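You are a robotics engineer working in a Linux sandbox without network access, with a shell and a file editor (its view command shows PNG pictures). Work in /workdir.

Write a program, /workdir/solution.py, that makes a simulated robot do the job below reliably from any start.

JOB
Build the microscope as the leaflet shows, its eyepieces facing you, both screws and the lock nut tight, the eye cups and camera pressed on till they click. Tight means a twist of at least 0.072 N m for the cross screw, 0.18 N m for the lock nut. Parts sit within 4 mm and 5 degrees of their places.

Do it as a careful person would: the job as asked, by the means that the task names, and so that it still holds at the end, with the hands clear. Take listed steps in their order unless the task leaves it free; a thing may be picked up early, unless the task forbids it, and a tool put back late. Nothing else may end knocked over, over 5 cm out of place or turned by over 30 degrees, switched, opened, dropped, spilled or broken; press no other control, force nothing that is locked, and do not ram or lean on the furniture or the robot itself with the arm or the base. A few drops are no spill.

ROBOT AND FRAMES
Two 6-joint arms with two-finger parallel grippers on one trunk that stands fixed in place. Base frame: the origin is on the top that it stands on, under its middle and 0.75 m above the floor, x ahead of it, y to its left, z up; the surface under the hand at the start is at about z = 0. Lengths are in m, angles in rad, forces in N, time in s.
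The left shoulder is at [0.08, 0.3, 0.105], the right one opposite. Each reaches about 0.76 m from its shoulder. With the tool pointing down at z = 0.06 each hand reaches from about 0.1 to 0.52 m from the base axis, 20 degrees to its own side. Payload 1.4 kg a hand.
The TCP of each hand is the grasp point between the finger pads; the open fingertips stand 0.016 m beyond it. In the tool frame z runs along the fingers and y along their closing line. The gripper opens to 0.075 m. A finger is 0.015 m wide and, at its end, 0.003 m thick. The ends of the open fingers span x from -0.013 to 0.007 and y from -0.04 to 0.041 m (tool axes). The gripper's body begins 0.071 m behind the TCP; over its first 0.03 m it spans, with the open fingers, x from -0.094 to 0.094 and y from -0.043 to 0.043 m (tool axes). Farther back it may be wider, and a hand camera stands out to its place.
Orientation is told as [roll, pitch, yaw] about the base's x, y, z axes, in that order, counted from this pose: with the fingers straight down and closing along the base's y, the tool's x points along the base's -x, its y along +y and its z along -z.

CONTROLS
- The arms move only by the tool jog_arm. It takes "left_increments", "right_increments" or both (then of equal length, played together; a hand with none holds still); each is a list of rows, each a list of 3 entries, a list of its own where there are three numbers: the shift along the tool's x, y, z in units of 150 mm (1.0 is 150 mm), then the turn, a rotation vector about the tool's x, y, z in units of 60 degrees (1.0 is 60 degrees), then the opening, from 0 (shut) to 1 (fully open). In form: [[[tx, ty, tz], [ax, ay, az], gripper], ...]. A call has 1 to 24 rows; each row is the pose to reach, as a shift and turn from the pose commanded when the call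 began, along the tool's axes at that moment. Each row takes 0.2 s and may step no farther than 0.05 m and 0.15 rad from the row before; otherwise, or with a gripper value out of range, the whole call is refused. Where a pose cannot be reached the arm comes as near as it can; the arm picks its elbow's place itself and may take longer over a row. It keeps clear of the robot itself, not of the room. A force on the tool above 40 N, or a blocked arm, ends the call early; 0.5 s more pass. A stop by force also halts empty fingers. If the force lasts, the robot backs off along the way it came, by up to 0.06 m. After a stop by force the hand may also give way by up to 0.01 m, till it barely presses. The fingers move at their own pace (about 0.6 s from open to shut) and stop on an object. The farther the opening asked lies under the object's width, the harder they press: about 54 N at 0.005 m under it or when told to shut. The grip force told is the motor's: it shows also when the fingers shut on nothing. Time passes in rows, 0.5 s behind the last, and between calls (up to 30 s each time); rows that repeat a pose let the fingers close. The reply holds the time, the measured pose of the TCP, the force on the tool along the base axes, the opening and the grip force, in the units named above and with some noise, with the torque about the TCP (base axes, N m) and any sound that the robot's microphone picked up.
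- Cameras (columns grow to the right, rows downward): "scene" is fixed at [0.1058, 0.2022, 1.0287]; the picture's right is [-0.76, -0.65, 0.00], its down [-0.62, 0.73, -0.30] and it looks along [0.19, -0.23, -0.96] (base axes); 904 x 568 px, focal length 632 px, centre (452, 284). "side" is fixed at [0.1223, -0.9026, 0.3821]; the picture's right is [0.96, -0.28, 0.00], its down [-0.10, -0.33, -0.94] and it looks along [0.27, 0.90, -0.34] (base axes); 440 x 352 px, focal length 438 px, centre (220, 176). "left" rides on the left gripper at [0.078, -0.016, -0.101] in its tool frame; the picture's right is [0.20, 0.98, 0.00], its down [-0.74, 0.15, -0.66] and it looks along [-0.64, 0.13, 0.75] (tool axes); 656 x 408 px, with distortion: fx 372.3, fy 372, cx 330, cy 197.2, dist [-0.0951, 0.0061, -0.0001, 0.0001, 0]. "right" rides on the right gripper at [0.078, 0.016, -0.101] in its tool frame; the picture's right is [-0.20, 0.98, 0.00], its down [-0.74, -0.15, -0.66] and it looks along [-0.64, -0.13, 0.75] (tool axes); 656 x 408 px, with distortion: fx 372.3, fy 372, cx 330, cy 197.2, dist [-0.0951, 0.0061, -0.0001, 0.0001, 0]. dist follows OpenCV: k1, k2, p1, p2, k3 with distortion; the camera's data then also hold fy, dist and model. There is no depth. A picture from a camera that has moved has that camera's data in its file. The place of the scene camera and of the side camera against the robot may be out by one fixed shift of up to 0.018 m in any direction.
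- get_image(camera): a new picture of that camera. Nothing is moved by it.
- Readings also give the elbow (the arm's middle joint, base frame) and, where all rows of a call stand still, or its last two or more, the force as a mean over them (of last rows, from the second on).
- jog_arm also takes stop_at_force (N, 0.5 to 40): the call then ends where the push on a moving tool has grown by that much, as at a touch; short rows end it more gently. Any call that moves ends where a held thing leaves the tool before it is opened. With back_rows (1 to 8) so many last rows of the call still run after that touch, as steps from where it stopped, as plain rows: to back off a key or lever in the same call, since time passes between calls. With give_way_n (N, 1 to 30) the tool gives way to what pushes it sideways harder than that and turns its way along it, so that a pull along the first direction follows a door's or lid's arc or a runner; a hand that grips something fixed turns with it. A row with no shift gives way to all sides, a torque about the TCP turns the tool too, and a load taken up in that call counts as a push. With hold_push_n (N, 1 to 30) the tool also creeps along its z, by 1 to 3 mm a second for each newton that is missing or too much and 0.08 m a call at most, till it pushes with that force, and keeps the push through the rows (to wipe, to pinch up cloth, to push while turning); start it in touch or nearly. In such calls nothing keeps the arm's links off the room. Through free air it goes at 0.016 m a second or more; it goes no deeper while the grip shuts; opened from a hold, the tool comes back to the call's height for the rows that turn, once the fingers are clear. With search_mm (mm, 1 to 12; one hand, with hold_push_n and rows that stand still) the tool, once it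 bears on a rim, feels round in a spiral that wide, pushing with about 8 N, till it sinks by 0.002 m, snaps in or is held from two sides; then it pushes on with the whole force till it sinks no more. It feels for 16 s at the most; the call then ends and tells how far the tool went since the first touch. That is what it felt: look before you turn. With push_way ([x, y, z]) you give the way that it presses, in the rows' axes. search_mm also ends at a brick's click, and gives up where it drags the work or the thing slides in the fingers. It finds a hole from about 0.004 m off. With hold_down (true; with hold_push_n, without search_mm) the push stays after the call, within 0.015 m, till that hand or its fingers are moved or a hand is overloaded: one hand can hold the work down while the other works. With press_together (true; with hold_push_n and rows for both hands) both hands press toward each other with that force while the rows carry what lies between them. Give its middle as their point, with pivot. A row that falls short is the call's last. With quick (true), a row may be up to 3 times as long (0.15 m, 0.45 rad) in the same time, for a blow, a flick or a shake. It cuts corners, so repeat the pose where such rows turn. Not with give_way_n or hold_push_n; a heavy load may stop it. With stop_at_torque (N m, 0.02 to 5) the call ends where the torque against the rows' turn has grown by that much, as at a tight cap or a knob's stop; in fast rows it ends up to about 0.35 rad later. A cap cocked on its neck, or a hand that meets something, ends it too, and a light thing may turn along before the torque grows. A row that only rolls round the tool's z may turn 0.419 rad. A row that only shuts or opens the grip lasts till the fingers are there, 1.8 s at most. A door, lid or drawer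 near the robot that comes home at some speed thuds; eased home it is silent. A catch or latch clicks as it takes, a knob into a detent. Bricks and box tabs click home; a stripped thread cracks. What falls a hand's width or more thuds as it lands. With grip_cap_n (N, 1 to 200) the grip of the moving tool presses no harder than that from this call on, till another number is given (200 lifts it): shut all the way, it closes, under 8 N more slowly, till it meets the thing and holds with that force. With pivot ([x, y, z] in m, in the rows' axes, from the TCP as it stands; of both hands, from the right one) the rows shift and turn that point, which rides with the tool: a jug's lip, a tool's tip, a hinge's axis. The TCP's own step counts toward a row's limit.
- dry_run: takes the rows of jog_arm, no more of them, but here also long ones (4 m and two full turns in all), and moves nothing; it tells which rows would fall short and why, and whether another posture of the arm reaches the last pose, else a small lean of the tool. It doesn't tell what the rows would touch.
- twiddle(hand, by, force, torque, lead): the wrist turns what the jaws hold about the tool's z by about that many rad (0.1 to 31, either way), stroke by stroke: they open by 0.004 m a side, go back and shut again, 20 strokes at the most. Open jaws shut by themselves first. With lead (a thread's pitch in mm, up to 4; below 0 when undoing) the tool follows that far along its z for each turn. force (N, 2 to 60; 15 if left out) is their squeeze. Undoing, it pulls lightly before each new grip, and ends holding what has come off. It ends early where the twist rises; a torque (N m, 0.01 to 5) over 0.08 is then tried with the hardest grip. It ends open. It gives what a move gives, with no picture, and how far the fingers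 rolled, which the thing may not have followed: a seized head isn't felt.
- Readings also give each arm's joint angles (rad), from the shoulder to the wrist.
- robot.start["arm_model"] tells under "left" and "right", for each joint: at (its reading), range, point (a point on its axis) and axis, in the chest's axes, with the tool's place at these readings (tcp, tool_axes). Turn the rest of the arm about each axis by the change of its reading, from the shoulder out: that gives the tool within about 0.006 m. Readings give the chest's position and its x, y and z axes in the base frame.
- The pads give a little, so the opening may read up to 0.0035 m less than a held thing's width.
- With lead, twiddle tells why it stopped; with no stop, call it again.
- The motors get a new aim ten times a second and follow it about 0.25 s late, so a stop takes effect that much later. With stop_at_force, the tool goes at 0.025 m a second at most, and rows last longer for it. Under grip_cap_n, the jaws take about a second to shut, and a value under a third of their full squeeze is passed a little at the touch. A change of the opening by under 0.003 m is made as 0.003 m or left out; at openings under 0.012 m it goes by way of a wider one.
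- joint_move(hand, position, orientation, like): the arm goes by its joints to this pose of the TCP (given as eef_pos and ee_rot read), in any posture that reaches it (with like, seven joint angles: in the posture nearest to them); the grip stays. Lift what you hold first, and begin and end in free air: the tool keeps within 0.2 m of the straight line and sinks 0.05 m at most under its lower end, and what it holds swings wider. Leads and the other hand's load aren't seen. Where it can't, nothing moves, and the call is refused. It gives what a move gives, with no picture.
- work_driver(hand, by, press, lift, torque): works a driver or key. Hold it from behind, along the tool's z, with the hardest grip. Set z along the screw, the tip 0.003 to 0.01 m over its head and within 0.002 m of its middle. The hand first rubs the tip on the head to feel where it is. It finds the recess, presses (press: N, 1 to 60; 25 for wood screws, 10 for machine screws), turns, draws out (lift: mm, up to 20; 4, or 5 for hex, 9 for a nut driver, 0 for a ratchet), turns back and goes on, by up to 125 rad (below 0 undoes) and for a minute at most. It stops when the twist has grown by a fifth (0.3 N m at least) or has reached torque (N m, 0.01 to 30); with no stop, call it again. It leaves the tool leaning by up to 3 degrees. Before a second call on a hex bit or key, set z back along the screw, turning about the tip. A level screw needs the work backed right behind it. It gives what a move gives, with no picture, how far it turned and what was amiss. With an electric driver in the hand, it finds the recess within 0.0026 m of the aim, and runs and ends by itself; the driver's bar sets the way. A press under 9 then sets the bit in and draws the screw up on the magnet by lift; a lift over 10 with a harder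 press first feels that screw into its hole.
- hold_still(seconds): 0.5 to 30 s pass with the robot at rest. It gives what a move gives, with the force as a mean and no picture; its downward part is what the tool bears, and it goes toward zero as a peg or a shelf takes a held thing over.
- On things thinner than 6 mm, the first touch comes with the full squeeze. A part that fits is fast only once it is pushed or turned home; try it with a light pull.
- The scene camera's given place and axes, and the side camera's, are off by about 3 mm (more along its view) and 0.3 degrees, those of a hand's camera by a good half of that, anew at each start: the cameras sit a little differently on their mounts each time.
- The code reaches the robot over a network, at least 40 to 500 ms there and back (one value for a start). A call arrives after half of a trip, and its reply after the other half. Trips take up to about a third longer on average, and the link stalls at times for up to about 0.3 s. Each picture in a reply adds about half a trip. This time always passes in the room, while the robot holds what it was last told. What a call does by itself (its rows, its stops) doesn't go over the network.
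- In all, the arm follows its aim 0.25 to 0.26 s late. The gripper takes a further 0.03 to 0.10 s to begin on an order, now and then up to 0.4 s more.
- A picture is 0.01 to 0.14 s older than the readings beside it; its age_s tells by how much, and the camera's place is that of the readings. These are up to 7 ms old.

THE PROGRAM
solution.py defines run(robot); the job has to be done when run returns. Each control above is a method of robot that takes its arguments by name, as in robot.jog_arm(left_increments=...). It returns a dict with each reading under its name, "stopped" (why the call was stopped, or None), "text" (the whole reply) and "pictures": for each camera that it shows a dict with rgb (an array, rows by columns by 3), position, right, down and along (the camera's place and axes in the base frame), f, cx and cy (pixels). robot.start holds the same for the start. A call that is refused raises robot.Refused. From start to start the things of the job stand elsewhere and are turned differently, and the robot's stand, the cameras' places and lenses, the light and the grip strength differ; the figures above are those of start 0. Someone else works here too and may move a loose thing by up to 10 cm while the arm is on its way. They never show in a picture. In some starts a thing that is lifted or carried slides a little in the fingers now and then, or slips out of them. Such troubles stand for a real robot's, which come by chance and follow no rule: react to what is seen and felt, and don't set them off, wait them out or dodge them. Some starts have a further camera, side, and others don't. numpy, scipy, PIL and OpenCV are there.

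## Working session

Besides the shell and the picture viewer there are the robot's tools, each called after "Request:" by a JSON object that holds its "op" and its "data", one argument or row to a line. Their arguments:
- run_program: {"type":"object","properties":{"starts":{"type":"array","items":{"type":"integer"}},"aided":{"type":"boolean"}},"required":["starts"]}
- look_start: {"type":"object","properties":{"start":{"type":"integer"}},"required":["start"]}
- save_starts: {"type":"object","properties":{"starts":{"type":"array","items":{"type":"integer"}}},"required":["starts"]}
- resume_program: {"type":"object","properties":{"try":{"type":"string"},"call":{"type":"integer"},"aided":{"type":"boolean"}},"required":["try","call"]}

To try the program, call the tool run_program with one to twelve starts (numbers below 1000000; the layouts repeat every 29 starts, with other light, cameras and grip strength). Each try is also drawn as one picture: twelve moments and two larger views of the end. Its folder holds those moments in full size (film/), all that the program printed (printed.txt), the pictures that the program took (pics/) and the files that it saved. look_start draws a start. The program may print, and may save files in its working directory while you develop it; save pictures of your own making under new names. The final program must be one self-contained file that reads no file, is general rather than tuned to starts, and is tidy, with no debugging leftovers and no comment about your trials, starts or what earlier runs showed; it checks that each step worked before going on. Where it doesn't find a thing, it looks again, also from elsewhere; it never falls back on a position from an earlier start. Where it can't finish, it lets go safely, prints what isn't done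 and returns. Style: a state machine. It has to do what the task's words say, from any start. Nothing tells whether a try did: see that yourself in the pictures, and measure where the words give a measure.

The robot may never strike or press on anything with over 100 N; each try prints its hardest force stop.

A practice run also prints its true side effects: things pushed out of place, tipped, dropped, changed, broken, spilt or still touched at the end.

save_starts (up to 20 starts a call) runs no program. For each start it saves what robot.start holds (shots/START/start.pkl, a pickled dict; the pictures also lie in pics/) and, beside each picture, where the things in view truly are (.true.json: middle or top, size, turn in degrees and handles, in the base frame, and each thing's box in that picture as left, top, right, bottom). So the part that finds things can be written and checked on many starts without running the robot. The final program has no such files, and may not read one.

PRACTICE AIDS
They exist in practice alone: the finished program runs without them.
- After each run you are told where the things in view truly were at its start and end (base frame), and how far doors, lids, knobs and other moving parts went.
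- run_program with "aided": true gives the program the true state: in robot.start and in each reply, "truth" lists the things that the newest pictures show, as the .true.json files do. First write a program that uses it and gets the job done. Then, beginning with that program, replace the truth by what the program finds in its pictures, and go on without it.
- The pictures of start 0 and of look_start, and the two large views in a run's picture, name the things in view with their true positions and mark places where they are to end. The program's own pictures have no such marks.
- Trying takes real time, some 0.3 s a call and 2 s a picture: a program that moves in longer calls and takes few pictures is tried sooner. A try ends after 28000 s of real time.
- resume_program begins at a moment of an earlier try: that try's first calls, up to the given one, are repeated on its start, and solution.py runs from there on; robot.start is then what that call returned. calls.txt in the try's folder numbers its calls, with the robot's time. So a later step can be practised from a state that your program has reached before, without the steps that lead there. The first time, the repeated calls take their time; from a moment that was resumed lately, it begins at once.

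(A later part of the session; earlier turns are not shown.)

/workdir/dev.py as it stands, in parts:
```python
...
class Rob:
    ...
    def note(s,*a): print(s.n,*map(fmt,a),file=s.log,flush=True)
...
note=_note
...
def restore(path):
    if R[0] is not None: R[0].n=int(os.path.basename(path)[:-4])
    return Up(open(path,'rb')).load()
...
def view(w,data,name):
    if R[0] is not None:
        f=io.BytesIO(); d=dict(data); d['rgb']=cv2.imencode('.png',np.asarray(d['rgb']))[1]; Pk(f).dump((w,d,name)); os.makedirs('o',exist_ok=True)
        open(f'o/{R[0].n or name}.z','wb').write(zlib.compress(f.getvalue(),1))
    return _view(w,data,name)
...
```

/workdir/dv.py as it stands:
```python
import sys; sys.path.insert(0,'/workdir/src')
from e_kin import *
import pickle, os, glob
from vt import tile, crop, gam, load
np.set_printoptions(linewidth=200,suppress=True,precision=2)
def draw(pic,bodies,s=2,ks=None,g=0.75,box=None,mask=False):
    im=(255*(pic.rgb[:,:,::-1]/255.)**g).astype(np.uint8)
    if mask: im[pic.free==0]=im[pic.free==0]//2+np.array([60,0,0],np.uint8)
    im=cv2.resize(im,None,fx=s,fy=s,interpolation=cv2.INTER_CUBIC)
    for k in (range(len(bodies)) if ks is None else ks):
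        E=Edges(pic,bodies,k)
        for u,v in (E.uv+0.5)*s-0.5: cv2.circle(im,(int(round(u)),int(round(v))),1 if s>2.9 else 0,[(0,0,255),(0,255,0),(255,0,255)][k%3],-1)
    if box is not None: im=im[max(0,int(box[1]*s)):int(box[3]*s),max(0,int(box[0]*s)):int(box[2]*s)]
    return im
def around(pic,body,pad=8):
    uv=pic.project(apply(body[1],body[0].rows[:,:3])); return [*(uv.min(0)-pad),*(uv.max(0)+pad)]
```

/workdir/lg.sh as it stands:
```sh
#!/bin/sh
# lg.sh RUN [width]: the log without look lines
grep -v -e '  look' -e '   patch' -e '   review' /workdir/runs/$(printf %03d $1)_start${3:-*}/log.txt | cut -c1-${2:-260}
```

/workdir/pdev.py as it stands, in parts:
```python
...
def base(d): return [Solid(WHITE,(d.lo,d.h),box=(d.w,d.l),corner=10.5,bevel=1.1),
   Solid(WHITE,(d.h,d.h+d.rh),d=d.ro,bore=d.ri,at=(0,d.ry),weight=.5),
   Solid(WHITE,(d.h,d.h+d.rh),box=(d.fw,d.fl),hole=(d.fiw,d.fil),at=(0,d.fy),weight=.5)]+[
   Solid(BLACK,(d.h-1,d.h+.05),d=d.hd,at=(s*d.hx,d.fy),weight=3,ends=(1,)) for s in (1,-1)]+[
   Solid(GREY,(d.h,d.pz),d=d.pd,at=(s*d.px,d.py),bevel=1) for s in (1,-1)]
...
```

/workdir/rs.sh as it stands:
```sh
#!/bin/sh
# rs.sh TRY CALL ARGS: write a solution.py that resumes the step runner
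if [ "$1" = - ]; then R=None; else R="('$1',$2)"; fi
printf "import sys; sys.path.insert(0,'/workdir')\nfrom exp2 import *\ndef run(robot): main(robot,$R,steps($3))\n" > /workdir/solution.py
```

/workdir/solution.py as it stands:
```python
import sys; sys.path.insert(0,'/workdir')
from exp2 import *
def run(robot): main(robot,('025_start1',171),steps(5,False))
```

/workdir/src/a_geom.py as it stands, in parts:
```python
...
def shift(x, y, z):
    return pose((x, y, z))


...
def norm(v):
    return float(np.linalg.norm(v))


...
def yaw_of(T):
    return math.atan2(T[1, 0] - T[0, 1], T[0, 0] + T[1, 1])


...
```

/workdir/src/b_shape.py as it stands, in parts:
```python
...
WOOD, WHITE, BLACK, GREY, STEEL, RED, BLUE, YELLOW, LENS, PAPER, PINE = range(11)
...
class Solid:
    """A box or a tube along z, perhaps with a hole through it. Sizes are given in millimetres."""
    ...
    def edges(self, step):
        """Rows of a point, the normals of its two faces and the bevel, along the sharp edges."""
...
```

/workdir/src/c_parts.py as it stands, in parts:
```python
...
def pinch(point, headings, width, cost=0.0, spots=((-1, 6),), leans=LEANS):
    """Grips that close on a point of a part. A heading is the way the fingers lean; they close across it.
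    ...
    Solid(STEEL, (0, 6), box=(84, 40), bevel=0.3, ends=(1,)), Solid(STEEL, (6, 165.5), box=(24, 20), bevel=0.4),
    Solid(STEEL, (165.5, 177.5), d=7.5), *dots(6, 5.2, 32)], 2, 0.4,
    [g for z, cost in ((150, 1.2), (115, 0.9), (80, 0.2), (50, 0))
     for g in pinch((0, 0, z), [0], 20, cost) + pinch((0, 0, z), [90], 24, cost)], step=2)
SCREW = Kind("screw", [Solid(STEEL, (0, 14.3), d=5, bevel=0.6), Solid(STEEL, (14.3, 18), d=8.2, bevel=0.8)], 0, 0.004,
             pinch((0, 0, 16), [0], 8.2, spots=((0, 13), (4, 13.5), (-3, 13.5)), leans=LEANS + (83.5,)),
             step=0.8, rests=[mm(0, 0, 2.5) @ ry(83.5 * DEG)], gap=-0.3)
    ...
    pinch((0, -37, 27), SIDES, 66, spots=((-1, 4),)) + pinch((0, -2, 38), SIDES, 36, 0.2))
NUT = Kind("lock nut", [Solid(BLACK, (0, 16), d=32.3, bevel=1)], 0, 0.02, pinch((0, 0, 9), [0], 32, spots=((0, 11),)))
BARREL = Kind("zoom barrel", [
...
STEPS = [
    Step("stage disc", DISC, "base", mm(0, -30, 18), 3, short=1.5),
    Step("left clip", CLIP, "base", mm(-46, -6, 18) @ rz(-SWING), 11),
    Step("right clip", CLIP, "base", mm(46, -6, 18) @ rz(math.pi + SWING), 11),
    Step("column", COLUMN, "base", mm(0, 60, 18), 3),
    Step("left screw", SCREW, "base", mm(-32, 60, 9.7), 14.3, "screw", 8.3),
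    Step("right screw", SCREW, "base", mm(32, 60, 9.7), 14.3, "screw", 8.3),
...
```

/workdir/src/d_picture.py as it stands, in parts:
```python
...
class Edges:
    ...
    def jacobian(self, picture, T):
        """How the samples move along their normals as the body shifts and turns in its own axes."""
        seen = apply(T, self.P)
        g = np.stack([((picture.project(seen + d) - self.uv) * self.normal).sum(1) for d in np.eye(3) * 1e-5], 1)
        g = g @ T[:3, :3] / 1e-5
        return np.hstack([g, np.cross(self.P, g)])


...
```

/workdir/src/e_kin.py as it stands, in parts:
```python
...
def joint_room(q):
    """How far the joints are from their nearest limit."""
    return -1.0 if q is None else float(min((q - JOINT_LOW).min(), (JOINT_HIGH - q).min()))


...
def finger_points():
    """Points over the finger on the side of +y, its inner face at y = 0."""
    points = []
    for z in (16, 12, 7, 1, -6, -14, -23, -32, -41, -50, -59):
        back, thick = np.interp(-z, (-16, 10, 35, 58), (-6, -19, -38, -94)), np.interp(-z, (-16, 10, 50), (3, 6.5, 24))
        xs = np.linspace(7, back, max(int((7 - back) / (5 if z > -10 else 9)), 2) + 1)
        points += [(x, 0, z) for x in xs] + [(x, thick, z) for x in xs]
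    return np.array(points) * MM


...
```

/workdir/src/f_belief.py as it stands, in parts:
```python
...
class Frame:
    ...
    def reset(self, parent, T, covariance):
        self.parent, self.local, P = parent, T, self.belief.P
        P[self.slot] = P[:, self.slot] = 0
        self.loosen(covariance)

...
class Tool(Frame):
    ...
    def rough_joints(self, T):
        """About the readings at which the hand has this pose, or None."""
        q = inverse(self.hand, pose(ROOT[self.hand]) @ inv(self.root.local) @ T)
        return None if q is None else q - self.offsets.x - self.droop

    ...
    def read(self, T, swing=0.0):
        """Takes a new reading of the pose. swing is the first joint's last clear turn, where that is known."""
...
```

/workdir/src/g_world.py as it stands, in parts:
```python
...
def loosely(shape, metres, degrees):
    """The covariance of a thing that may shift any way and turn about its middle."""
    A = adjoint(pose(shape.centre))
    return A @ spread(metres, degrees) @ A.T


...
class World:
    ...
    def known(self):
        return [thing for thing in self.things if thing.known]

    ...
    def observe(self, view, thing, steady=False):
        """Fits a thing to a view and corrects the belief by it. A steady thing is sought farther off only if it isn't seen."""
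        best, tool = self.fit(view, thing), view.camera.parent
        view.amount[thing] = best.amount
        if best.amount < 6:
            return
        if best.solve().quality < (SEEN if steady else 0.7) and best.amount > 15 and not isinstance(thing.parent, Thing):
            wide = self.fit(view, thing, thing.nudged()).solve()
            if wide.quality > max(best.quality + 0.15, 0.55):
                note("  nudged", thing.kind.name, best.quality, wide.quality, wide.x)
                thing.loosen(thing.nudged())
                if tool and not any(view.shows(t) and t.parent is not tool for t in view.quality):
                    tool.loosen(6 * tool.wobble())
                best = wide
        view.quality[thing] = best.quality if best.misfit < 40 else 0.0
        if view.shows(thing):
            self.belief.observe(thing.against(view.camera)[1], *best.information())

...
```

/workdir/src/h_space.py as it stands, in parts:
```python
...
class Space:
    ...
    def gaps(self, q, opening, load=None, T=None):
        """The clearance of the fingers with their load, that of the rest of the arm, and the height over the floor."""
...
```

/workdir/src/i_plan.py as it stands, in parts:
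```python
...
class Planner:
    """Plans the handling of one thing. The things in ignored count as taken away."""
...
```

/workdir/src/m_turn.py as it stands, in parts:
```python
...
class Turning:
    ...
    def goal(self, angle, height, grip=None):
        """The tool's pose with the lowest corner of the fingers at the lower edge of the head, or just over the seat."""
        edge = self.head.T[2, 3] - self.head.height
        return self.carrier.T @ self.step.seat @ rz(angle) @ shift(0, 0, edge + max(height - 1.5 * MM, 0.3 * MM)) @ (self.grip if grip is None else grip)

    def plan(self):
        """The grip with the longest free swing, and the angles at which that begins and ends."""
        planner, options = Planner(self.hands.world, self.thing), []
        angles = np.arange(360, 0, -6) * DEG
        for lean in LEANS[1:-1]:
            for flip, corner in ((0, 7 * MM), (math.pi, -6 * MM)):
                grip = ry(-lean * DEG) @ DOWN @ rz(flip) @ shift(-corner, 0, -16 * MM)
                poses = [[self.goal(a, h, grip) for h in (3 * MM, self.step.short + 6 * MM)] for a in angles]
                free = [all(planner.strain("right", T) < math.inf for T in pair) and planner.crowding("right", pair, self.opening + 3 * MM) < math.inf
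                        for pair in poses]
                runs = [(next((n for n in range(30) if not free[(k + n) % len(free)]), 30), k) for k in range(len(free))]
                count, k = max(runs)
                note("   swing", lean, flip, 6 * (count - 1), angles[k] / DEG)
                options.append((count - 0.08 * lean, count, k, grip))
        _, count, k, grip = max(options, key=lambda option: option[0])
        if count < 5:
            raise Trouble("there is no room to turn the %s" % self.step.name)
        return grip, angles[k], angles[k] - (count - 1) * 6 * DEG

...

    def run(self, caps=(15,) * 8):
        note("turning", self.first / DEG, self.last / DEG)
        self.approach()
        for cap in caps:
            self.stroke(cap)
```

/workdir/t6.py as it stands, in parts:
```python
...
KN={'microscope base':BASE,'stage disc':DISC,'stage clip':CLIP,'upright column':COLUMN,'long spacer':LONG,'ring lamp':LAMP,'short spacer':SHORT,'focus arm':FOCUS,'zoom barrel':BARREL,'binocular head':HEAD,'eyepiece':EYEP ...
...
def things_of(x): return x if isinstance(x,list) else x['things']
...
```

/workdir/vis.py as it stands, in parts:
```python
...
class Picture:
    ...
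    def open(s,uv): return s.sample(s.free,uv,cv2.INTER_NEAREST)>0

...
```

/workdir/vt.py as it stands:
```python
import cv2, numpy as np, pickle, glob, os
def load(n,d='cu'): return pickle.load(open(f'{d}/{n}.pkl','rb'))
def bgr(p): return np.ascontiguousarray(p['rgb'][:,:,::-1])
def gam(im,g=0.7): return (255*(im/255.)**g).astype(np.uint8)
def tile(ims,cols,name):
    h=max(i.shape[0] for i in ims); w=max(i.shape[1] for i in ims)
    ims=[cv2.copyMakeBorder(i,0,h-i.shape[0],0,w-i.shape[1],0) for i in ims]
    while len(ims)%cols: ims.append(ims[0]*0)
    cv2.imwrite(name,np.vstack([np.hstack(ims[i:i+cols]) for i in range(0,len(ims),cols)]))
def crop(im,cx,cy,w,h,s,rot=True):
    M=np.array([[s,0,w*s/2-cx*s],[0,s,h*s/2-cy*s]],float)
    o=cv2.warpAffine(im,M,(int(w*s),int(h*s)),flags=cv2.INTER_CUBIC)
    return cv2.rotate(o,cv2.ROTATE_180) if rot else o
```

View /workdir/v/a.png

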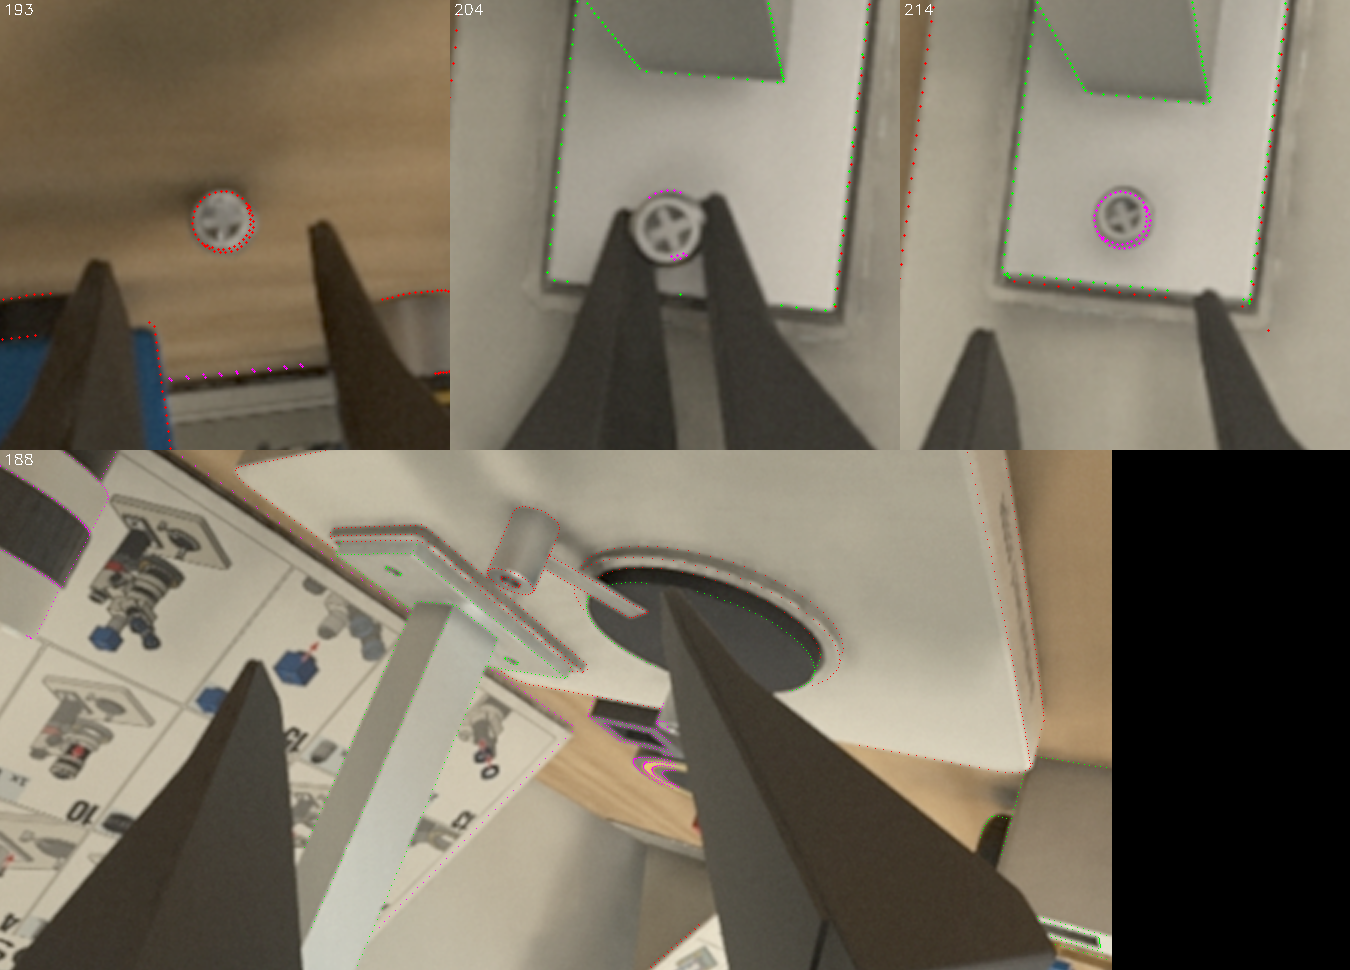

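```bash
cd /workdir; python3 - <<'E'
from dev import *
import glob,collections
D=collections.defaultdict(collections.Counter)
for f in glob.glob('shots/*/pics/*.true.json'):
    for t in things_of(json.load(open(f))):
        D[t['name']][(tuple(t['size']),t['centre'][2],t.get('top'))and (tuple(t['size']),t['centre'][2])]+=1
for n,c in D.items():
    k=KN.get(n); print(n,c.most_common(2),np.round((k.shape.high-k.shape.low)*1e3,1) if k else '')
print(things_of(json.load(open(f)))[0])
E
sed -n 1,60p t3.py; sed -n 1,25p pdev.py
```

```text
microscope base [(((0.158, 0.198, 0.029), 0.015), 160)] [160.  200.   26.1]
stage disc [(((0.06, 0.06, 0.007), 0.004), 160)] [60.1 60.1  7. ]
stage clip [(((0.04, 0.012, 0.017), 0.009), 320)] [40. 12. 17.]
upright column [(((0.084, 0.04, 0.179), 0.089), 160)] [ 84.   40.  177.5]
long spacer [(((0.036, 0.032, 0.07), 0.035), 160)] [36. 32. 70.]
ring lamp [(((0.09, 0.151, 0.02), 0.01), 160)] [ 90. 151.  20.]
short spacer [(((0.036, 0.032, 0.02), 0.01), 160)] [36. 32. 20.]
focus arm [(((0.066, 0.137, 0.05), 0.025), 160)] [ 66. 138.  50.]
zoom barrel [(((0.058, 0.058, 0.102), 0.051), 160)] [ 58.6  58.6 101.9]
binocular head [(((0.092, 0.086, 0.062), 0.031), 160)] [92.  86.2 62. ]
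eyepiece [(((0.028, 0.028, 0.044), 0.022), 320)] [27.9 27.9 44.5]
camera tube [(((0.03, 0.03, 0.041), 0.021), 160)] [30. 30. 41.]
cross screw [(((0.009, 0.009, 0.019), 0.004), 292)] [ 8.2  8.2 18. ]
lock nut [(((0.032, 0.032, 0.017), 0.009), 20)] [32.3 32.3 16. ]
eye cup [(((0.034, 0.032, 0.016), 0.008), 8)] [34. 34. 16.]
{'name': 'microscope base', 'centre': [0.399, -0.387, 0.015], 'size': [0.158, 0.198, 0.029], 'yaw': -99.0, 'tilt': 0, 'foot_top_z': [0.0, 0.029]}
# fit dims of given kinds
from t1 import *
data=pickle.load(open('views.pkl','rb'))
def views(kind,most=40):
    out=[]; inst=[]
    for st,(parts,V) in data.items():
        for i,(k,T) in enumerate(parts):
            if k!=kind: continue
            inst.append(T.copy())
            for d,h,C,mount,cov in V:
                c=apply(inv(C)@T,SH[k].centre)
                if c[2]<.03 or norm(c)>.34 or norm(c[:2])>1.3*c[2]: continue
                pic=Picture(d)
                for hull in finger_hulls(h,.075): pic.cover(apply(inv(mount),hull),4)
                others=[(SH[a],inv(C)@b) for j,(a,b) in enumerate(parts) if j!=i and norm(b[:3,3]-C[:3,3])<norm(c)+.1]
                a=Edges(pic,[(SH[k],inv(C)@T)]+others,0).weight.sum()
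                if a>12: out.append([a,pic,C,len(inst)-1,others,np.zeros(6)])
    out.sort(key=lambda v:-v[0]); return out[:most],inst
def fit(kind,fixed=(),reaches=(6,5,4,3,2.5,2,1.5,1.5,1.2,1.2),show=8):
    V,inst=views(kind); dims=pdev.DIM[kind]; free=[k for k in dims if k not in fixed]; m=len(free); n=m+3*len(inst)
    for r in reaches:
        sh=pdev.make(kind); sh.outline(np.ones(3)); var=[pdev.make(kind,{**dims,f:dims[f]+.01},sh) for f in free]
        A=np.diag([.3]*m+[1e4,1e4,10]*len(inst)); b=np.zeros(n); qs=[]; back=[]
        for v in V:
            a,pic,C,i,others,x=v; T=nudge(x)@inv(C)@inst[i]
            E=Edges(pic,[(sh,T)]+others,0)
            if len(E.P)<5: continue
            res,tr=E.match(pic,r); J=E.jacobian(pic,T); eye=inv(T)[:3,3]; D=np.zeros((len(res),n))
            D[:,:m]=np.clip(np.stack([(J[:,:3]*(s.outline(eye)[0][E.index]-E.P)).sum(1)/.01 for s in var],1),-8,8)
            D[:,m+3*i:m+3*i+3]=(J@adjoint(inv(inst[i])@pose([*inst[i][:2,3],0])))[:,[0,1,5]]
            Jc=J@adjoint(inv(T)); w=tr*E.weight/(1+(res/(.7*r))**2)**2*.5; Wc=np.linalg.inv(spread(.35*MM,.1))
            Hi=np.linalg.inv((Jc.T*w)@Jc+Wc); B=(D.T*w)@Jc; g=(Jc.T*w)@res-Wc@x
            A+=(D.T*w)@D-B@Hi@B.T; b+=(D.T*w)@res-B@Hi@g; back.append((v,Hi,B,g)); qs.append((tr*(abs(res)<1.1))@E.weight/E.weight.sum())
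        dx=np.linalg.solve(A,b)
        for f,d in zip(free,dx): dims[f]=round(dims[f]+float(np.clip(d,-2,2)),2)
        for i in range(len(inst)):
            d=dx[m+3*i:m+3*i+3]; inst[i]=shift(d[0],d[1],0)@about(inst[i][:3,3],rz(d[2]))@inst[i]
        for v,Hi,B,g in back: v[5]=v[5]+Hi@(g-B.T@dx)
    sd=np.sqrt(np.diag(np.linalg.inv(A)))
    print(kind,len(V),'q',np.round(np.mean(qs),2),' '.join(f'{f}={dims[f]:.1f}'+(f'({s:.1f})' if s>.25 else '') for f,s in zip(free,sd)))
    json.dump(pdev.DIM,open('dims.json','w'))
    ims=[]; sh=pdev.make(kind)
    for a,pic,C,i,others,x in V[:2*show:2]:
        body=(sh,nudge(x)@inv(C)@inst[i]); box=np.clip(around(pic,body),0,[656,408,656,408]); s=380/max(box[2]-box[0],box[3]-box[1])
        ims.append(draw(pic,[body]+others,s,ks=[0],box=box))
    return ims
if __name__=='__main__':
    ims=[]; ks=sys.argv[2:]
    for k in ks:
        k,*fx=k.split(':'); ims+=fit(k,fixed=['b']+fx,show=int(sys.argv[1]))
    tile(ims,4,'v/a.png')
# parametrised part models (dev only)
import sys; sys.path.insert(0,'/workdir/src')
from b_shape import *
import json, os
M={}; DIM={}
def model(**dims):
    def deco(fn): M[fn.__name__]=fn; DIM[fn.__name__]=dims; return fn
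    return deco
@model(h=18,lo=3,w=160,l=200,rh=2.8,ro=69.3,ri=60.5,ry=-30,fw=91,fl=47,fiw=84.5,fil=40.5,fy=60,hd=3.6,hx=32,pd=4.8,px=46,py=-6,pz=28.7)
def base(d): return [Solid(WHITE,(d.lo,d.h),box=(d.w,d.l),corner=10.5,bevel=1.1),
   Solid(WHITE,(d.h,d.h+d.rh),d=d.ro,bore=d.ri,at=(0,d.ry),weight=.5),
   Solid(WHITE,(d.h,d.h+d.rh),box=(d.fw,d.fl),hole=(d.fiw,d.fil),at=(0,d.fy),weight=.5)]+[
   Solid(BLACK,(d.h-1,d.h+.05),d=d.hd,at=(s*d.hx,d.fy),weight=3,ends=(1,)) for s in (1,-1)]+[
   Solid(GREY,(d.h,d.pz),d=d.pd,at=(s*d.px,d.py),bevel=1) for s in (1,-1)]
@model(d=60,h=7,b=.5)
def disc(d): return [Solid(BLACK,(0,d.h),d=d.d,bevel=d.b)]
@model(d=12,h=17,bore=5,w=8,l=34,z=8.5)
def clip(d): return [Solid(STEEL,(0,d.h),d=d.d,bevel=.4),Solid(BLACK,(d.h-1,d.h+.05),d=d.bore,weight=2),Solid(STEEL,(d.z-.8,d.z),box=(d.l-5,d.w),at=((d.l+5)/2,0),ends=(1,))]
@model(w=84,l=40,f=6,bw=24,bl=20,h=165,sd=8,top=179,hd=5.5,hx=32)
def column(d): return [Solid(STEEL,(0,d.f),box=(d.w,d.l),bevel=.4,ends=(1,)),Solid(STEEL,(d.f,d.h),box=(d.bw,d.bl),bevel=.4),Solid(STEEL,(d.h,d.top),d=d.sd)]+[Solid(BLACK,(d.f-1,d.f+.05),d=d.hd,at=(s*d.hx,0),weight=3,ends=(1,)) for s in (1,-1)]
@model(w=36,l=32,h=70,iw=25,il=21,b=.6)
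def long(d): return [Solid(BLACK,(0,d.h),box=(d.w,d.l),hole=(d.iw,d.il),bevel=d.b)]
@model(w=36,l=32,h=20,iw=25,il=21,b=.6)
def short(d): return [Solid(RED,(0,d.h),box=(d.w,d.l),hole=(d.iw,d.il),bevel=d.b)]
@model(w=36,l=32,h=20,iw=25,il=21,y=-90,ro=90,ri=56,rh=16,yo=78,yi=66,nw=24,nh=12)
```

```bash
cd /workdir; python3 - <<'E'
p='src/c_parts.py'; s=open(p).read()
s=s.replace("Solid(STEEL, (0, 14.3), d=5, bevel=0.6), Solid(STEEL, (14.3, 18), d=8.2, bevel=0.8)","Solid(STEEL, (0, 15), d=5, bevel=0.6), Solid(STEEL, (15, 18.6), d=8.6, bevel=0.8)")
s=s.replace("pinch((0, 0, 16), [0], 8.2,","pinch((0, 0, 16.7), [0], 8.6,")
s=s.replace('60, 9.7), 14.3, "screw", 8.3)','60, 9), 15, "screw", 7)')
s=s.replace("Solid(STEEL, (165.5, 177.5), d=7.5)","Solid(STEEL, (165.5, 178.6), d=7.5, bevel=0.8)")
s=s.replace("Solid(BLACK, (0, 16), d=32.3, bevel=1)","Solid(BLACK, (0, 17), d=32.3, bevel=1)")
open(p,'w').write(s)
p='src/g_world.py'; s=open(p).read()
s=s.replace('''            if wide.quality > max(best.quality + 0.15, 0.55):
''','''            moves = best.edges.jacobian(view.picture, best.guess) @ (wide.x - best.x)
            if wide.quality > max(best.quality + 0.15, 0.55) and np.abs(moves).max() > 2.5:
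''')
open(p,'w').write(s)
E
cat > t25.py <<'E'
from dev import *
H,built,st=restore('runs/029_start1/ck/214.pkl')
t0=time.time(); T=Turning(H,STEPS[4],built['base'],st); print(time.time()-t0)
E
python3 t25.py
```

```text
   swing 10 0 -6 6
   swing 10 3.142 24 336
   swing 20 0 -6 6
   swing 20 3.142 6 330
   swing 27 0 -6 6
   swing 27 3.142 -6 6
   swing 33 0 -6 6
   swing 33 3.142 -6 6
   swing 39 0 -6 6
   swing 39 3.142 36 24
   swing 45 0 0 360
   swing 45 3.142 36 30
   swing 51 0 54 54
   swing 51 3.142 -6 6
   swing 57 0 36 66
   swing 57 3.142 -6 6
   swing 64 0 -6 6
   swing 64 3.142 -6 6
0.7060914039611816
```

```bash
cd /workdir; cat > t25.py <<'E'
from dev import *
import m_turn
H,built,st=restore('runs/029_start1/ck/214.pkl'); w=H.world
m_turn.Turning.plan=lambda s:(None,0,0)
for k in (4,5):
  T=Turning(H,STEPS[k],built['base'],st); P=Planner(w,st); P2=Planner(w,st,[t for t in w.known() if t.loose and t.kind is not LEAFLET])
  print('heading -180..180 by 6')
  for flip,corner in ((0,7*MM),(math.pi,-6*MM)):
    for lean in (20,27,33,39,45,48,51,54,57):
        grip = ry(-lean * DEG) @ DOWN @ rz(flip) @ shift(-corner, 0, -16 * MM); row=''
        for h in range(-180,180,6):
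            X=T.goal(h*DEG-yaw_of(w.base.T),3*MM,grip); q=w.tools['right'].rough_joints(X)
            if joint_room(q)<JOINT_GAP: row+='-' if q is None else str(1+np.argmin(np.minimum(q-JOINT_LOW,JOINT_HIGH-q))); continue
            f,b,_=P.spaces['right'].gaps(q,.02,T=X); f2,b2,_=P2.spaces['right'].gaps(q,.02,T=X)
            row+='f' if f2<0 else 'b' if b2<.004 else 'l' if f<0 or b<.004 else '#'
        print(int(flip),lean,row)
E
python3 t25.py
```

```text
heading -180..180 by 6
0 20 66666666666ffffffffffffffffffffffffffffffffffff6666666666666
0 27 66666666666ffffffffffffffffffffffffffffffffffff6666666666666
0 33 666666666666ffffffffffffffffffffffffffffffffff66666666666666
0 39 6666666666666ffffffffffffffffffffffffffffffff666666666666666
0 45 6666666666666ffffffffffffffffffffffffffffffff666666666666666
0 48 ---66666666666ffffffffffffffffffffffffffffff666666666666----
0 51 -----446666666ffffffffffffffffffffffffffffff6666666664------
0 54 ------444666666fffffffffffffffffffffffffffff666666644-------
0 57 -------44466666ffffffffffffffffffffffffffff666666644--------
3 20 44444444ffffffffffff666666666666666666ffffffffffff4444444444
3 27 -444444444ffffffffff666666666666666666ffffffffff4444444444--
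3 33 -----444444ffffffffff6666666666666666ffffffffff4444444------
3 39 -------44444fffffffff6666666666666666fffffffff444444--------
3 45 --------44444ffffffff6666666666666666fffffffff44444---------
3 48 --------44444ffffffff6666666666666666ffffffff44444----------
3 51 ---------44444fffffff6666666666666666ffffffff44444----------
3 54 ---------44444fffffff6666666666666666ffffffff4444-----------
3 57 ---------44444fffffff6666666666666666fffffff44444-----------
heading -180..180 by 6
0 20 666666666fffffffffffffffffffffffffffffffffffff66666666666666
0 27 6666666666fffffffffffffffffffffffffffffffffff666666666666666
0 33 6666666666fffffffffffffffffffffffffffffffffff666666666666666
0 39 66666666666fffffffffffffffffffffffffffffffff6666666666666666
0 45 --6666666666fffffffffffffffffffffffffffffff6666666666-------
0 48 ----44466666fffffffffffffffffffffffffffffff666666664--------
0 51 -----44446666fffffffffffffffffffffffffffff66666664----------
0 54 ------4444666fffffffffffffffffffffffffffff66666444----------
0 57 ------4444466fffffffffffffffffffffffffffff6666644-----------
3 20 4444444fffffffffff666666666666666666ffffffffffff444444444444
3 27 --4444444ffffffffff66666666666666666ffffffffff4444444-------
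3 33 -----44444fffffffff66666666666666666fffffffff444444---------
3 39 ------44444ffffffff66666666666666666ffffffff44444-----------
3 45 -------44444fffffff66666666666666666ffffffff4444------------
3 48 --------4444fffffff66666666666666666fffffff44444------------
3 51 --------4444fffffff66666666666666666fffffff4444-------------
3 54 --------4444fffffff66666666666666666fffffff4444-------------
3 57 ---------4444ffffff66666666666666666fffffff4444-------------
```

```bash
cd /workdir; sed -i "s/^m_turn.Turning.plan/built['column'].local=STEPS[3].seat.copy()\nm_turn.Turning.plan/" t25.py; python3 t25.py
```

```text
heading -180..180 by 6
0 20 66666666666ffffffffffffffffffffffffffffffffffff6666666666666
0 27 66666666666ffffffffffffffffffffffffffffffffffff6666666666666
0 33 666666666666ffffffffffffffffffffffffffffffffff66666666666666
0 39 6666666666666ffffffffffffffffffffffffffffffff666666666666666
0 45 6666666666666ffffffffffffffffffffffffffffffff666666666666666
0 48 ---66666666666#######bbbffffffffffffffffffff666666666666----
0 51 -----446666666##########bfffffffffffffffffff6666666664------
0 54 ------444666666llll########fffffffffffffffff666666644-------
0 57 -------44466666lllll#######bbffffffffffffff666666644--------
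3 20 44444444###bbbbbbbbb666666666666666666ffffffffffff4444444444
3 27 -444444444bbbbbbbbbb666666666666666666ffffffffff4444444444--
3 33 -----444444bbbbbbbbbb6666666666666666ffffffffff4444444------
3 39 -------44444########b6666666666666666fffffffff444444--------
3 45 --------44444########6666666666666666fffffffff44444---------
3 48 --------44444llllllll6666666666666666ffffffff44444----------
3 51 ---------44444lllllll6666666666666666ffffffff44444----------
3 54 ---------44444fffffff6666666666666666ffffffff4444-----------
3 57 ---------44444fffffff6666666666666666fffffff44444-----------
heading -180..180 by 6
0 20 666666666fffffffffffffffffffffffffffffffffffff66666666666666
0 27 6666666666fffffffffffffffffffffffffffffffffff666666666666666
0 33 6666666666fffffffffffffffffffffffffffffffffff666666666666666
0 39 66666666666fffffffffffffffffffffffffffffffff6666666666666666
0 45 --6666666666fffffffffffffffffffffffffffffff6666666666-------
0 48 ----44466666fffffffffffffffffffffffffbb###l666666664--------
0 51 -----44446666ffffffffffffffffffffffb######66666664----------
0 54 ------4444666ffffffffffffffffffffbb#####ll66666444----------
0 57 ------4444466ffffffffffffffffffbbbbb###lll6666644-----------
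3 20 4444444fffffffffff666666666666666666#####bbbbbbb444444444444
3 27 --4444444ffffffffff66666666666666666###bbbbbbb4444444-------
3 33 -----44444fffffffff66666666666666666####lbbbb444444---------
3 39 ------44444ffffffff66666666666666666####llll44444-----------
3 45 -------44444fffffff66666666666666666fb#lllll4444------------
3 48 --------4444fffffff66666666666666666fflllll44444------------
3 51 --------4444fffffff66666666666666666ffbllll4444-------------
3 54 --------4444fffffff66666666666666666fffffff4444-------------
3 57 ---------4444ffffff66666666666666666fffffff4444-------------
```

```bash
cd /workdir; python3 - <<'E'
p='exp2.py'; s=open(p).read()
s=s.replace("        w=H.world\n        for step","        w=H.world\n        for s_ in STEPS:\n            if s_.name in built: built[s_.name].reset(built[s_.carrier],s_.seat@min(s_.kind.turns,key=lambda t:norm(s_.seat@t-built[s_.name].local)),loosely(s_.kind.shape,.1*MM,.05))\n        for step")
open(p,'w').write(s)
p='src/m_turn.py'; s=open(p).read()
s=s.replace('''                note("   swing", lean, flip, 6 * (count - 1), angles[k] / DEG)\n''','')
s=s.replace("LEANS[1:-1]","(20, 33, 39, 45, 48, 51, 54, 57, 64)").replace("caps=(15,) * 8","caps=(15,) * 10")
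open(p,'w').write(s)
E
./rs.sh 029_start1 214 5,True
```

```text
(no output)
```

Request:
{"op": "resume_program", "data": {
  "try": "029_start1",
  "call": 214
}}

```text
start 1: the program ran to its end; ended at 475 s after 73 calls; force stops 0; side effects: mi column is still touched; picture: runs/030_start1/film.png
truly, at the start (base frame, m): microscope base middle [0.361, -0.376, 0.015], turned -92.0 degrees; stage disc middle [0.166, -0.244, 0.004], turned 85.0 degrees; stage clip middle [0.087, -0.442, 0.009], turned -126.0 degrees; stage clip middle [0.15, -0.45, 0.009], turned 165.0 degrees; upright column middle [0.607, -0.025, 0.089], turned -122.0 degrees; long spacer middle [0.137, -0.125, 0.035], turned 121.0 degrees; ring lamp middle [0.422, -0.201, 0.01], turned 177.0 degrees; short spacer middle [0.478, -0.041, 0.01], turned 79.0 degrees; focus arm middle [0.253, -0.194, 0.025], turned -179.0 degrees; zoom barrel middle [0.471, -0.511, 0.051], turned 90.0 degrees; binocular head middle [0.546, -0.698, 0.031], turned 175.0 degrees; eyepiece middle [0.214, -0.631, 0.022], turned -93.0 degrees; eyepiece middle [0.41, -0.546, 0.022], turned -99.0 degrees; camera tube middle [0.3, -0.55, 0.021], turned 162.0 degrees; cross screw middle [0.517, -0.628, 0.004], turned 10.0 degrees; cross screw middle [0.31, -0.627, 0.004], turned 24.0 degrees
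truly, at the end (base frame, m): microscope base middle [0.361, -0.376, 0.015], turned -92.0 degrees; stage disc middle [0.331, -0.375, 0.022], turned 80.0 degrees; stage clip middle [0.35, -0.342, 0.027], turned -119.0 degrees; stage clip middle [0.347, -0.409, 0.027], turned 116.0 degrees; upright column middle [0.426, -0.379, 0.108], turned 88.0 degrees; long spacer middle [0.137, -0.125, 0.035], turned 121.0 degrees; ring lamp middle [0.422, -0.201, 0.01], turned 177.0 degrees; short spacer middle [0.478, -0.041, 0.01], turned 79.0 degrees; focus arm middle [0.253, -0.194, 0.025], turned -179.0 degrees; zoom barrel middle [0.471, -0.511, 0.051], turned 90.0 degrees; binocular head middle [0.546, -0.698, 0.031], turned 175.0 degrees; eyepiece middle [0.214, -0.631, 0.022], turned -93.0 degrees; eyepiece middle [0.41, -0.546, 0.022], turned -99.0 degrees; camera tube middle [0.3, -0.55, 0.021], turned 162.0 degrees; cross screw middle [0.517, -0.628, 0.004], turned 10.0 degrees; cross screw middle [0.422, -0.346, 0.024], turned -52.0 degrees
```

```bash
cd /workdir; ./lg.sh 30
```

```text
214 ===== left screw
214 turning 54 0
217   turning True [-0.5 0.3 7.3|-0.3 0.1 15.0] [368 -379] -92.18
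222   stroke 15 0.0078 0.0078 35.1 [-1.3 0.3 1] [-0.7 0.1 -3] [-0.01 -0.01 -0.01] [-0.08 0.09 0.03] [-0.9 -0.7 1.2|0.0 0.1 -0.2]
225   turning True [-0.3 0.2 7.2|-0.6 -0.3 15.0] [368 -379] -92.19
229   stroke 15 0.0078 0.0078 35.4 [0.6 -0.2 0.2] [-2.5 -1.2 0.4] [0.01 0 0.02] [0.02 0.01 0.06] [-1.6 -1.0 1.3|-0.2 -0.1 -0.1]
232   turning False [-0.3 0.2 7.2|-0.6 -0.3 15.0] [368 -379] -92.19
236   stroke 15 0.0078 0.0078 35.6 [2.1 2.7 0.3] [-5.9 -2.5 -0.2] [-0.1 0.05 -0.05] [-0.01 0.02 0.04] [-1.4 -0.6 1.5|0.3 -0.1 -0.1]
239   turning False [-0.4 0.2 7.2|-0.6 -0.3 15.0] [368 -379] -92.19
242   stroke 15 0.0078 0.0078 28.9 [-0.6 -0.3 -0.1] [-4.9 -1.9 -0.7] [0.02 -0.1 0.03] [-0.06 -0.01 0.04] [-0.9 -0.7 1.1|-0.1 0.2 -0.3]
245   nudged ring lamp 0.5441 0.7169 [-0.5 -0.1 -0.1|0.0 -0.0 -0.8]
245   turning True [-0.3 0.1 6.9|-0.6 -0.1 15.0] [368 -379] -92.2
249   stroke 15 0.0078 0.0078 29.3 [2.5 1.8 0.2] [-6.1 -2.2 -0.8] [-0.12 0.03 -0.03] [-0.04 -0.01 0.07] [-0.2 -0.8 1.3|0.1 0.3 -0.2]
252   turning True [-0.3 0.1 6.9|-0.4 0.1 15.0] [368 -379] -92.2
256   stroke 15 0.0078 0.0078 34.2 [-4.7 0.1 1.6] [-2.5 -1.8 -2.6] [-0.05 -0.08 0.02] [-0.1 0.03 0.05] [-0.9 -0.7 0.8|0.4 0.3 -0.3]
259   turning True [-0.3 0.1 6.6|-0.3 0.2 15.0] [368 -379] -92.2
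263   stroke 15 0.0078 0.0078 34.3 [-0.9 1.1 0.2] [-5.7 -2.6 -1.3] [-0.01 -0.09 -0.02] [-0.04 0.01 0.02] [0.3 -0.7 1.4|0.5 0.2 0.0]
266   turning True [-0.3 0.1 6.5|-0.3 0.1 15.0] [368 -379] -92.2
271   stroke 15 0.0076 0.0078 35.4 [-0.1 0.5 2.6] [-5.7 -2.6 -0.9] [0.09 -0.06 0.04] [-0.03 -0.01 0.06] [-0.9 -0.5 1.3|0.3 0.2 -0.4]
274   turning True [-0.2 0.1 6.4|-0.3 0.1 15.0] [368 -379] -92.2
278   stroke 15 0.0078 0.0078 30.6 [1 -0.1 0.8] [-5.6 -2.7 0.1] [0.04 -0.02 0.03] [-0.09 -0.03 0.1] [0.3 -0.8 0.6|0.1 0.1 -0.2]
281   turning True [-0.2 0.1 6.4|-0.2 0.3 15.0] [368 -379] -92.2
284   stroke 15 0.0078 0.0078 34.7 [-1.1 -0.6 0.6] [-5.2 -2.4 -2.5] [0.02 -0.09 0.02] [-0.03 -0.05 0.08] [0.2 -0.6 0.7|0.0 0.2 -0.3]
287   turning True [-0.2 -0.0 6.2|-0.2 0.3 15.0] [368 -379] -92.2
287 == checkpoint done t=475
```

```bash
cd /workdir; grep look runs/030_start1/log.txt | sed -n '1p;2p;$p'; python3 ov.py 30 217 287 -s 1.05; ls runs/030_start1/film | tail -4
```

```text
217   look base:150/0.64 colum:151/0.17 clip:127/0.67 barre:119/0.90 eyepi:74/0.90 clip:58/0.81 head:48/0.59 camer:46/0.83 cup:35/0.89 disc:33/0.84 lamp:31/0.75 screw:27/0.46
225   look base:138/0.58 barre:127/0.85 clip:125/0.51 colum:104/0.16 eyepi:74/0.90 clip:50/0.87 head:48/0.54 camer:45/0.85 lamp:44/0.59 cup:34/0.87 disc:31/0.83 screw:25/0.56
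287   look base:136/0.59 clip:123/0.62 barre:120/0.90 colum:107/0.17 eyepi:73/0.91 lamp:50/0.47 head:48/0.63 clip:46/0.83 camer:45/0.82 cup:33/0.86 disc:32/0.86 screw:23/0.77
217 base:150/0.64 colum:151/0.17 clip:127/0.67 barre:119/0.90 eyepi:74/0.90 clip:58/0.81 head:48/0.59 camer:46/0.83 cup:35/0.89 disc:33/0.84 lamp:31/0.75 screw:27/0.46
287 base:136/0.59 clip:123/0.62 barre:120/0.90 colum:107/0.17 eyepi:73/0.91 lamp:50/0.47 head:48/0.63 clip:46/0.83 camer:45/0.82 cup:33/0.86 disc:32/0.86 screw:23/0.77
08_448s.png
09_448s.png
10_473s.png
11_475s.png
```

View /workdir/v/a.png

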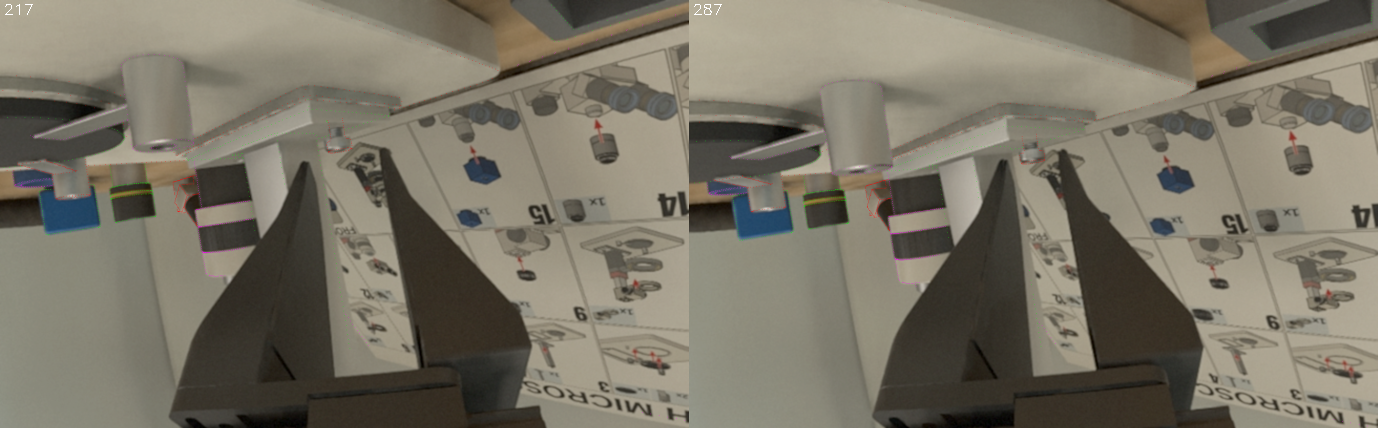

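```bash
cd /workdir; python3 - <<'E'
p='src/e_kin.py'; s=open(p).read()
s=s.replace("np.interp(-z, (-16, 10, 35, 58), (-6, -19, -38, -94)), np.interp(-z, (-16, 10, 50), (3, 6.5, 24))","np.interp(-z, (-16, 58), (-6, -94)), np.interp(-z, (-16, 50), (3, 24))")
open(p,'w').write(s)
E
sed -i 's/q,.02,T=X/q,.016,T=X/g; s/(20,27,33,39,45,48,51,54,57)/(10,20,33,39,45,51,54,57,60)/' t25.py; python3 t25.py | cut -c1-70;  python3 t6.py 1 | cut -c1-200; python3 -c "
import cv2; a=cv2.imread('runs/030_start1/film/11_475s.png'); print(a.shape)"
```

```text
heading -180..180 by 6
0 10 6666666666fffffffffffffffffffffffffffbbbbbbbbbbb666666666666
0 20 66666666666ffffffffffffffffffffffffffffffffffff6666666666666
0 33 666666666666ffffffffffffffffffffffffffffffffff66666666666666
0 39 6666666666666ffffffffffffffffffffffffffffffff666666666666666
0 45 6666666666666ffffffffffffffffffffffffffffffff666666666666666
0 51 -----446666666#########fffffffffffffffffffff6666666664------
0 54 ------444666666llll#####ffffffffffffffffffff666666644-------
0 57 -------44466666lllll######fffffffffffffffff666666644--------
0 60 --------4446666bbbbbbbbbbbbffffffffffffffff66666644---------
3 10 ffffffff###bbbbbbbbb666666666666666666ffffffffffffffffffffff
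3 20 44444444###bbbbbbbbb666666666666666666ffffffffffff4444444444
3 33 -----444444bbbbbbbbbb6666666666666666ffffffffff4444444------
3 39 -------44444########b6666666666666666fffffffff444444--------
3 45 --------44444llllllll6666666666666666fffffffff44444---------
3 51 ---------44444fffffff6666666666666666ffffffff44444----------
3 54 ---------44444fffffff6666666666666666ffffffff4444-----------
3 57 ---------44444fffffff6666666666666666fffffff44444-----------
3 60 ----------44444ffffff6666666666666666fffffff44444-----------
heading -180..180 by 6
0 10 66666666bbbbbbbbbbbbbbbffffffffffffffffffffffff6666666666666
0 20 666666666fffffffffffffffffffffffffffffffffffff66666666666666
0 33 6666666666fffffffffffffffffffffffffffffffffff666666666666666
0 39 66666666666fffffffffffffffffffffffffffffffff6666666666666666
0 45 --6666666666fffffffffffffffffffffffffffffff6666666666-------
0 51 -----44446666fffffffffffffffffffffffff####66666664----------
0 54 ------4444666fffffffffffffffffffffff####ll66666444----------
0 57 ------4444466ffffffffffffffffffffffb###lll6666644-----------
0 60 -------4444666fffffffffffffffffffbbbbbbbb6666644------------
3 10 ffffffffffffffffff6666666666666666666f###bbbbbbbbbbbffff4444
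3 20 4444444fffffffffff666666666666666666#####bbbbbbb444444444444
3 33 -----44444fffffffff66666666666666666f###lbbbb444444---------
3 39 ------44444ffffffff66666666666666666f###llll44444-----------
3 45 -------44444fffffff66666666666666666ffflllll4444------------
3 51 --------4444fffffff66666666666666666fffffff4444-------------
3 54 --------4444fffffff66666666666666666fffffff4444-------------
3 57 ---------4444ffffff66666666666666666fffffff4444-------------
3 60 ---------4444ffffff66666666666666666ffffff4444--------------
start 1 [ 0.36 -0.38] -92.0
  stage disc       66  12 0.5s c1.0 l0 w60 h0 z20 b0.4 | c1.0 l0 w60 h0 z20 b0.4 | c1.1 l0 w60 h0 z20 b0.5 | c1.1 l0 w60 h0 z20 b0.5  leans [0, 10, 20, 27]
  left clip       278  92 1.1s c1.3 l27 w12 h-120^ z19 b0.6 | c1.3 l20 w12 h-120^ z19 b0.7 | c1.3 l20 w12 h60^ z19 b0.6 | c1.3 l10 w12 h-120^ z20 b0.8  leans [0, 10, 20, 27, 33, 39, 45, 51, 57]
  right clip      278  72 1.0s c1.3 l10 w12 h116^ z20 b0.8 | c1.4 l20 w12 h116^ z19 b0.7 | c1.4 l0 w12 h0 z20 b1.0 | c1.4 l0 w12 h0 z20 b1.0  leans [0, 10, 20, 27, 33, 39, 45, 51, 57]
  column          118  31 0.4s c0.9 l51 w20 h-92^ z55 b0.4 | c1.0 l57 w20 h-92^ z54 b0.4 | c1.1 l20 w20 h-92^ z86 b0.4 | c1.1 l27 w20 h-92^ z86 b0.4  leans [20, 27, 33, 39, 45, 51, 57, 64, 72]
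  left screw       72  24 1.1s c1.8 l10 w9 h-122^ z29 b0.9 | c2.0 l0 w9 h0 z30 b1.0 | c2.0 l0 w9 h0 z30 b1.0 | c2.0 l0 w9 h0 z30 b1.0  leans [0, 10, 20, 33, 39, 45, 51, 57]
  right screw      72  28 1.3s c1.8 l10 w9 h58^ z29 b0.9 | c1.9 l0 w9 h0 z30 b1.0 | c1.9 l0 w9 h0 z30 b1.0 | c2.0 l0 w9 h0 z30 b1.0  leans [0, 10, 20, 27, 33, 39, 45, 51, 57]
  long spacer      88   2 0.1s c3.0 l64 w36 h-2 z47 b2.1 | c3.8 l64 w36 h-2 z60 b3.1  leans [64]
  ring lamp        43   0 0.0s   leans []
  short spacer     44   5 0.1s c2.4 l33 w36 h-2 z20 b1.7 | c2.6 l45 w36 h-2 z19 b2.0 | c2.6 l39 w36 h-2 z19 b1.9 | c2.6 l27 w36 h-2 z21 b1.5  leans [27, 33, 39, 45, 51]
  focus arm        74  15 0.3s c1.6 l27 w66 h-2 z30 b1.2 | c1.6 l20 w66 h-2 z30 b1.1 | c1.6 l33 w66 h-2 z30 b1.2 | c1.6 l39 w66 h-2 z29 b1.3  leans [20, 27, 33, 39, 45, 51, 57, 64, 72]
  lock nut         22  14 0.4s c1.3 l51 w32 h43^ z16 b0.6 | c1.3 l45 w32 h43^ z17 b0.7 | c1.4 l64 w32 h-77^ z14 b0.6 | c1.4 l57 w32 h43^ z15 b0.6  leans [27, 33, 39, 45, 51, 57, 64, 72]
  zoom barrel      22  13 0.6s c1.3 l64 w58 h28^ z82 b0.5 | c1.5 l27 w58 h-17 z83 b1.1 | c1.5 l57 w58 h28^ z82 b0.8 | c1.7 l33 w58 h-17 z82 b1.3  leans [27, 33, 39, 45, 51, 57, 64, 72]
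  binocular head   76   4 0.2s c1.1 l45 w56 h-2 z31 b0.7 | c1.1 l39 w56 h-2 z31 b0.7 | c1.5 l27 w56 h-2 z32 b1.0 | c1.6 l33 w56 h-2 z31 b1.2  leans [27, 33, 39, 45]
  left eyepiece    22   6 0.3s c1.1 l0 w28 h-2 z40 b0.6 | c1.1 l0 w28 h-2 z40 b0.6 | c1.2 l10 w28 h-16 z40 b0.6 | c1.2 l10 w28 h-5 z40 b0.6  leans [0, 10, 20, 27]
  right eyepiece   22   9 0.3s c1.1 l10 w28 h-8 z40 b0.6 | c1.2 l10 w28 h-15 z40 b0.6 | c1.2 l0 w28 h-2 z40 b0.6 | c1.2 l0 w28 h-2 z40 b0.6  leans [0, 10, 20, 27, 33, 39, 45]
  left eye cup     22   6 0.3s c1.2 l10 w34 h-16 z19 b0.5 | c1.2 l0 w34 h-2 z19 b0.6 | c1.2 l0 w34 h-2 z19 b0.6 | c1.3 l10 w34 h-5 z19 b0.7  leans [0, 10, 20, 27]
  right eye cup    22  10 0.5s c1.1 l10 w34 h-16 z19 b0.5 | c1.3 l0 w34 h-2 z19 b0.6 | c1.3 l0 w34 h-2 z19 b0.6 | c1.3 l10 w34 h-11 z19 b0.7  leans [0, 10, 20, 27, 33, 39, 45]
  camera tube      22   5 0.3s c1.4 l33 w30 h-17 z27 b0.9 | c1.6 l39 w30 h-17 z27 b1.1 | c2.0 l45 w30 h-17 z27 b1.6 | c2.3 l51 w30 h-17 z26 b1.8  leans [33, 39, 45, 51, 57]
  camera           44   5 0.1s c1.2 l51 w40 h-2 z33 b0.8 | c1.5 l57 w40 h-2 z32 b1.1 | c1.5 l72 w40 h-2 z31 b1.0 | c1.6 l64 w40 h-2 z32 b1.1  leans [45, 51, 57, 64, 72]
(400, 640, 3)
```

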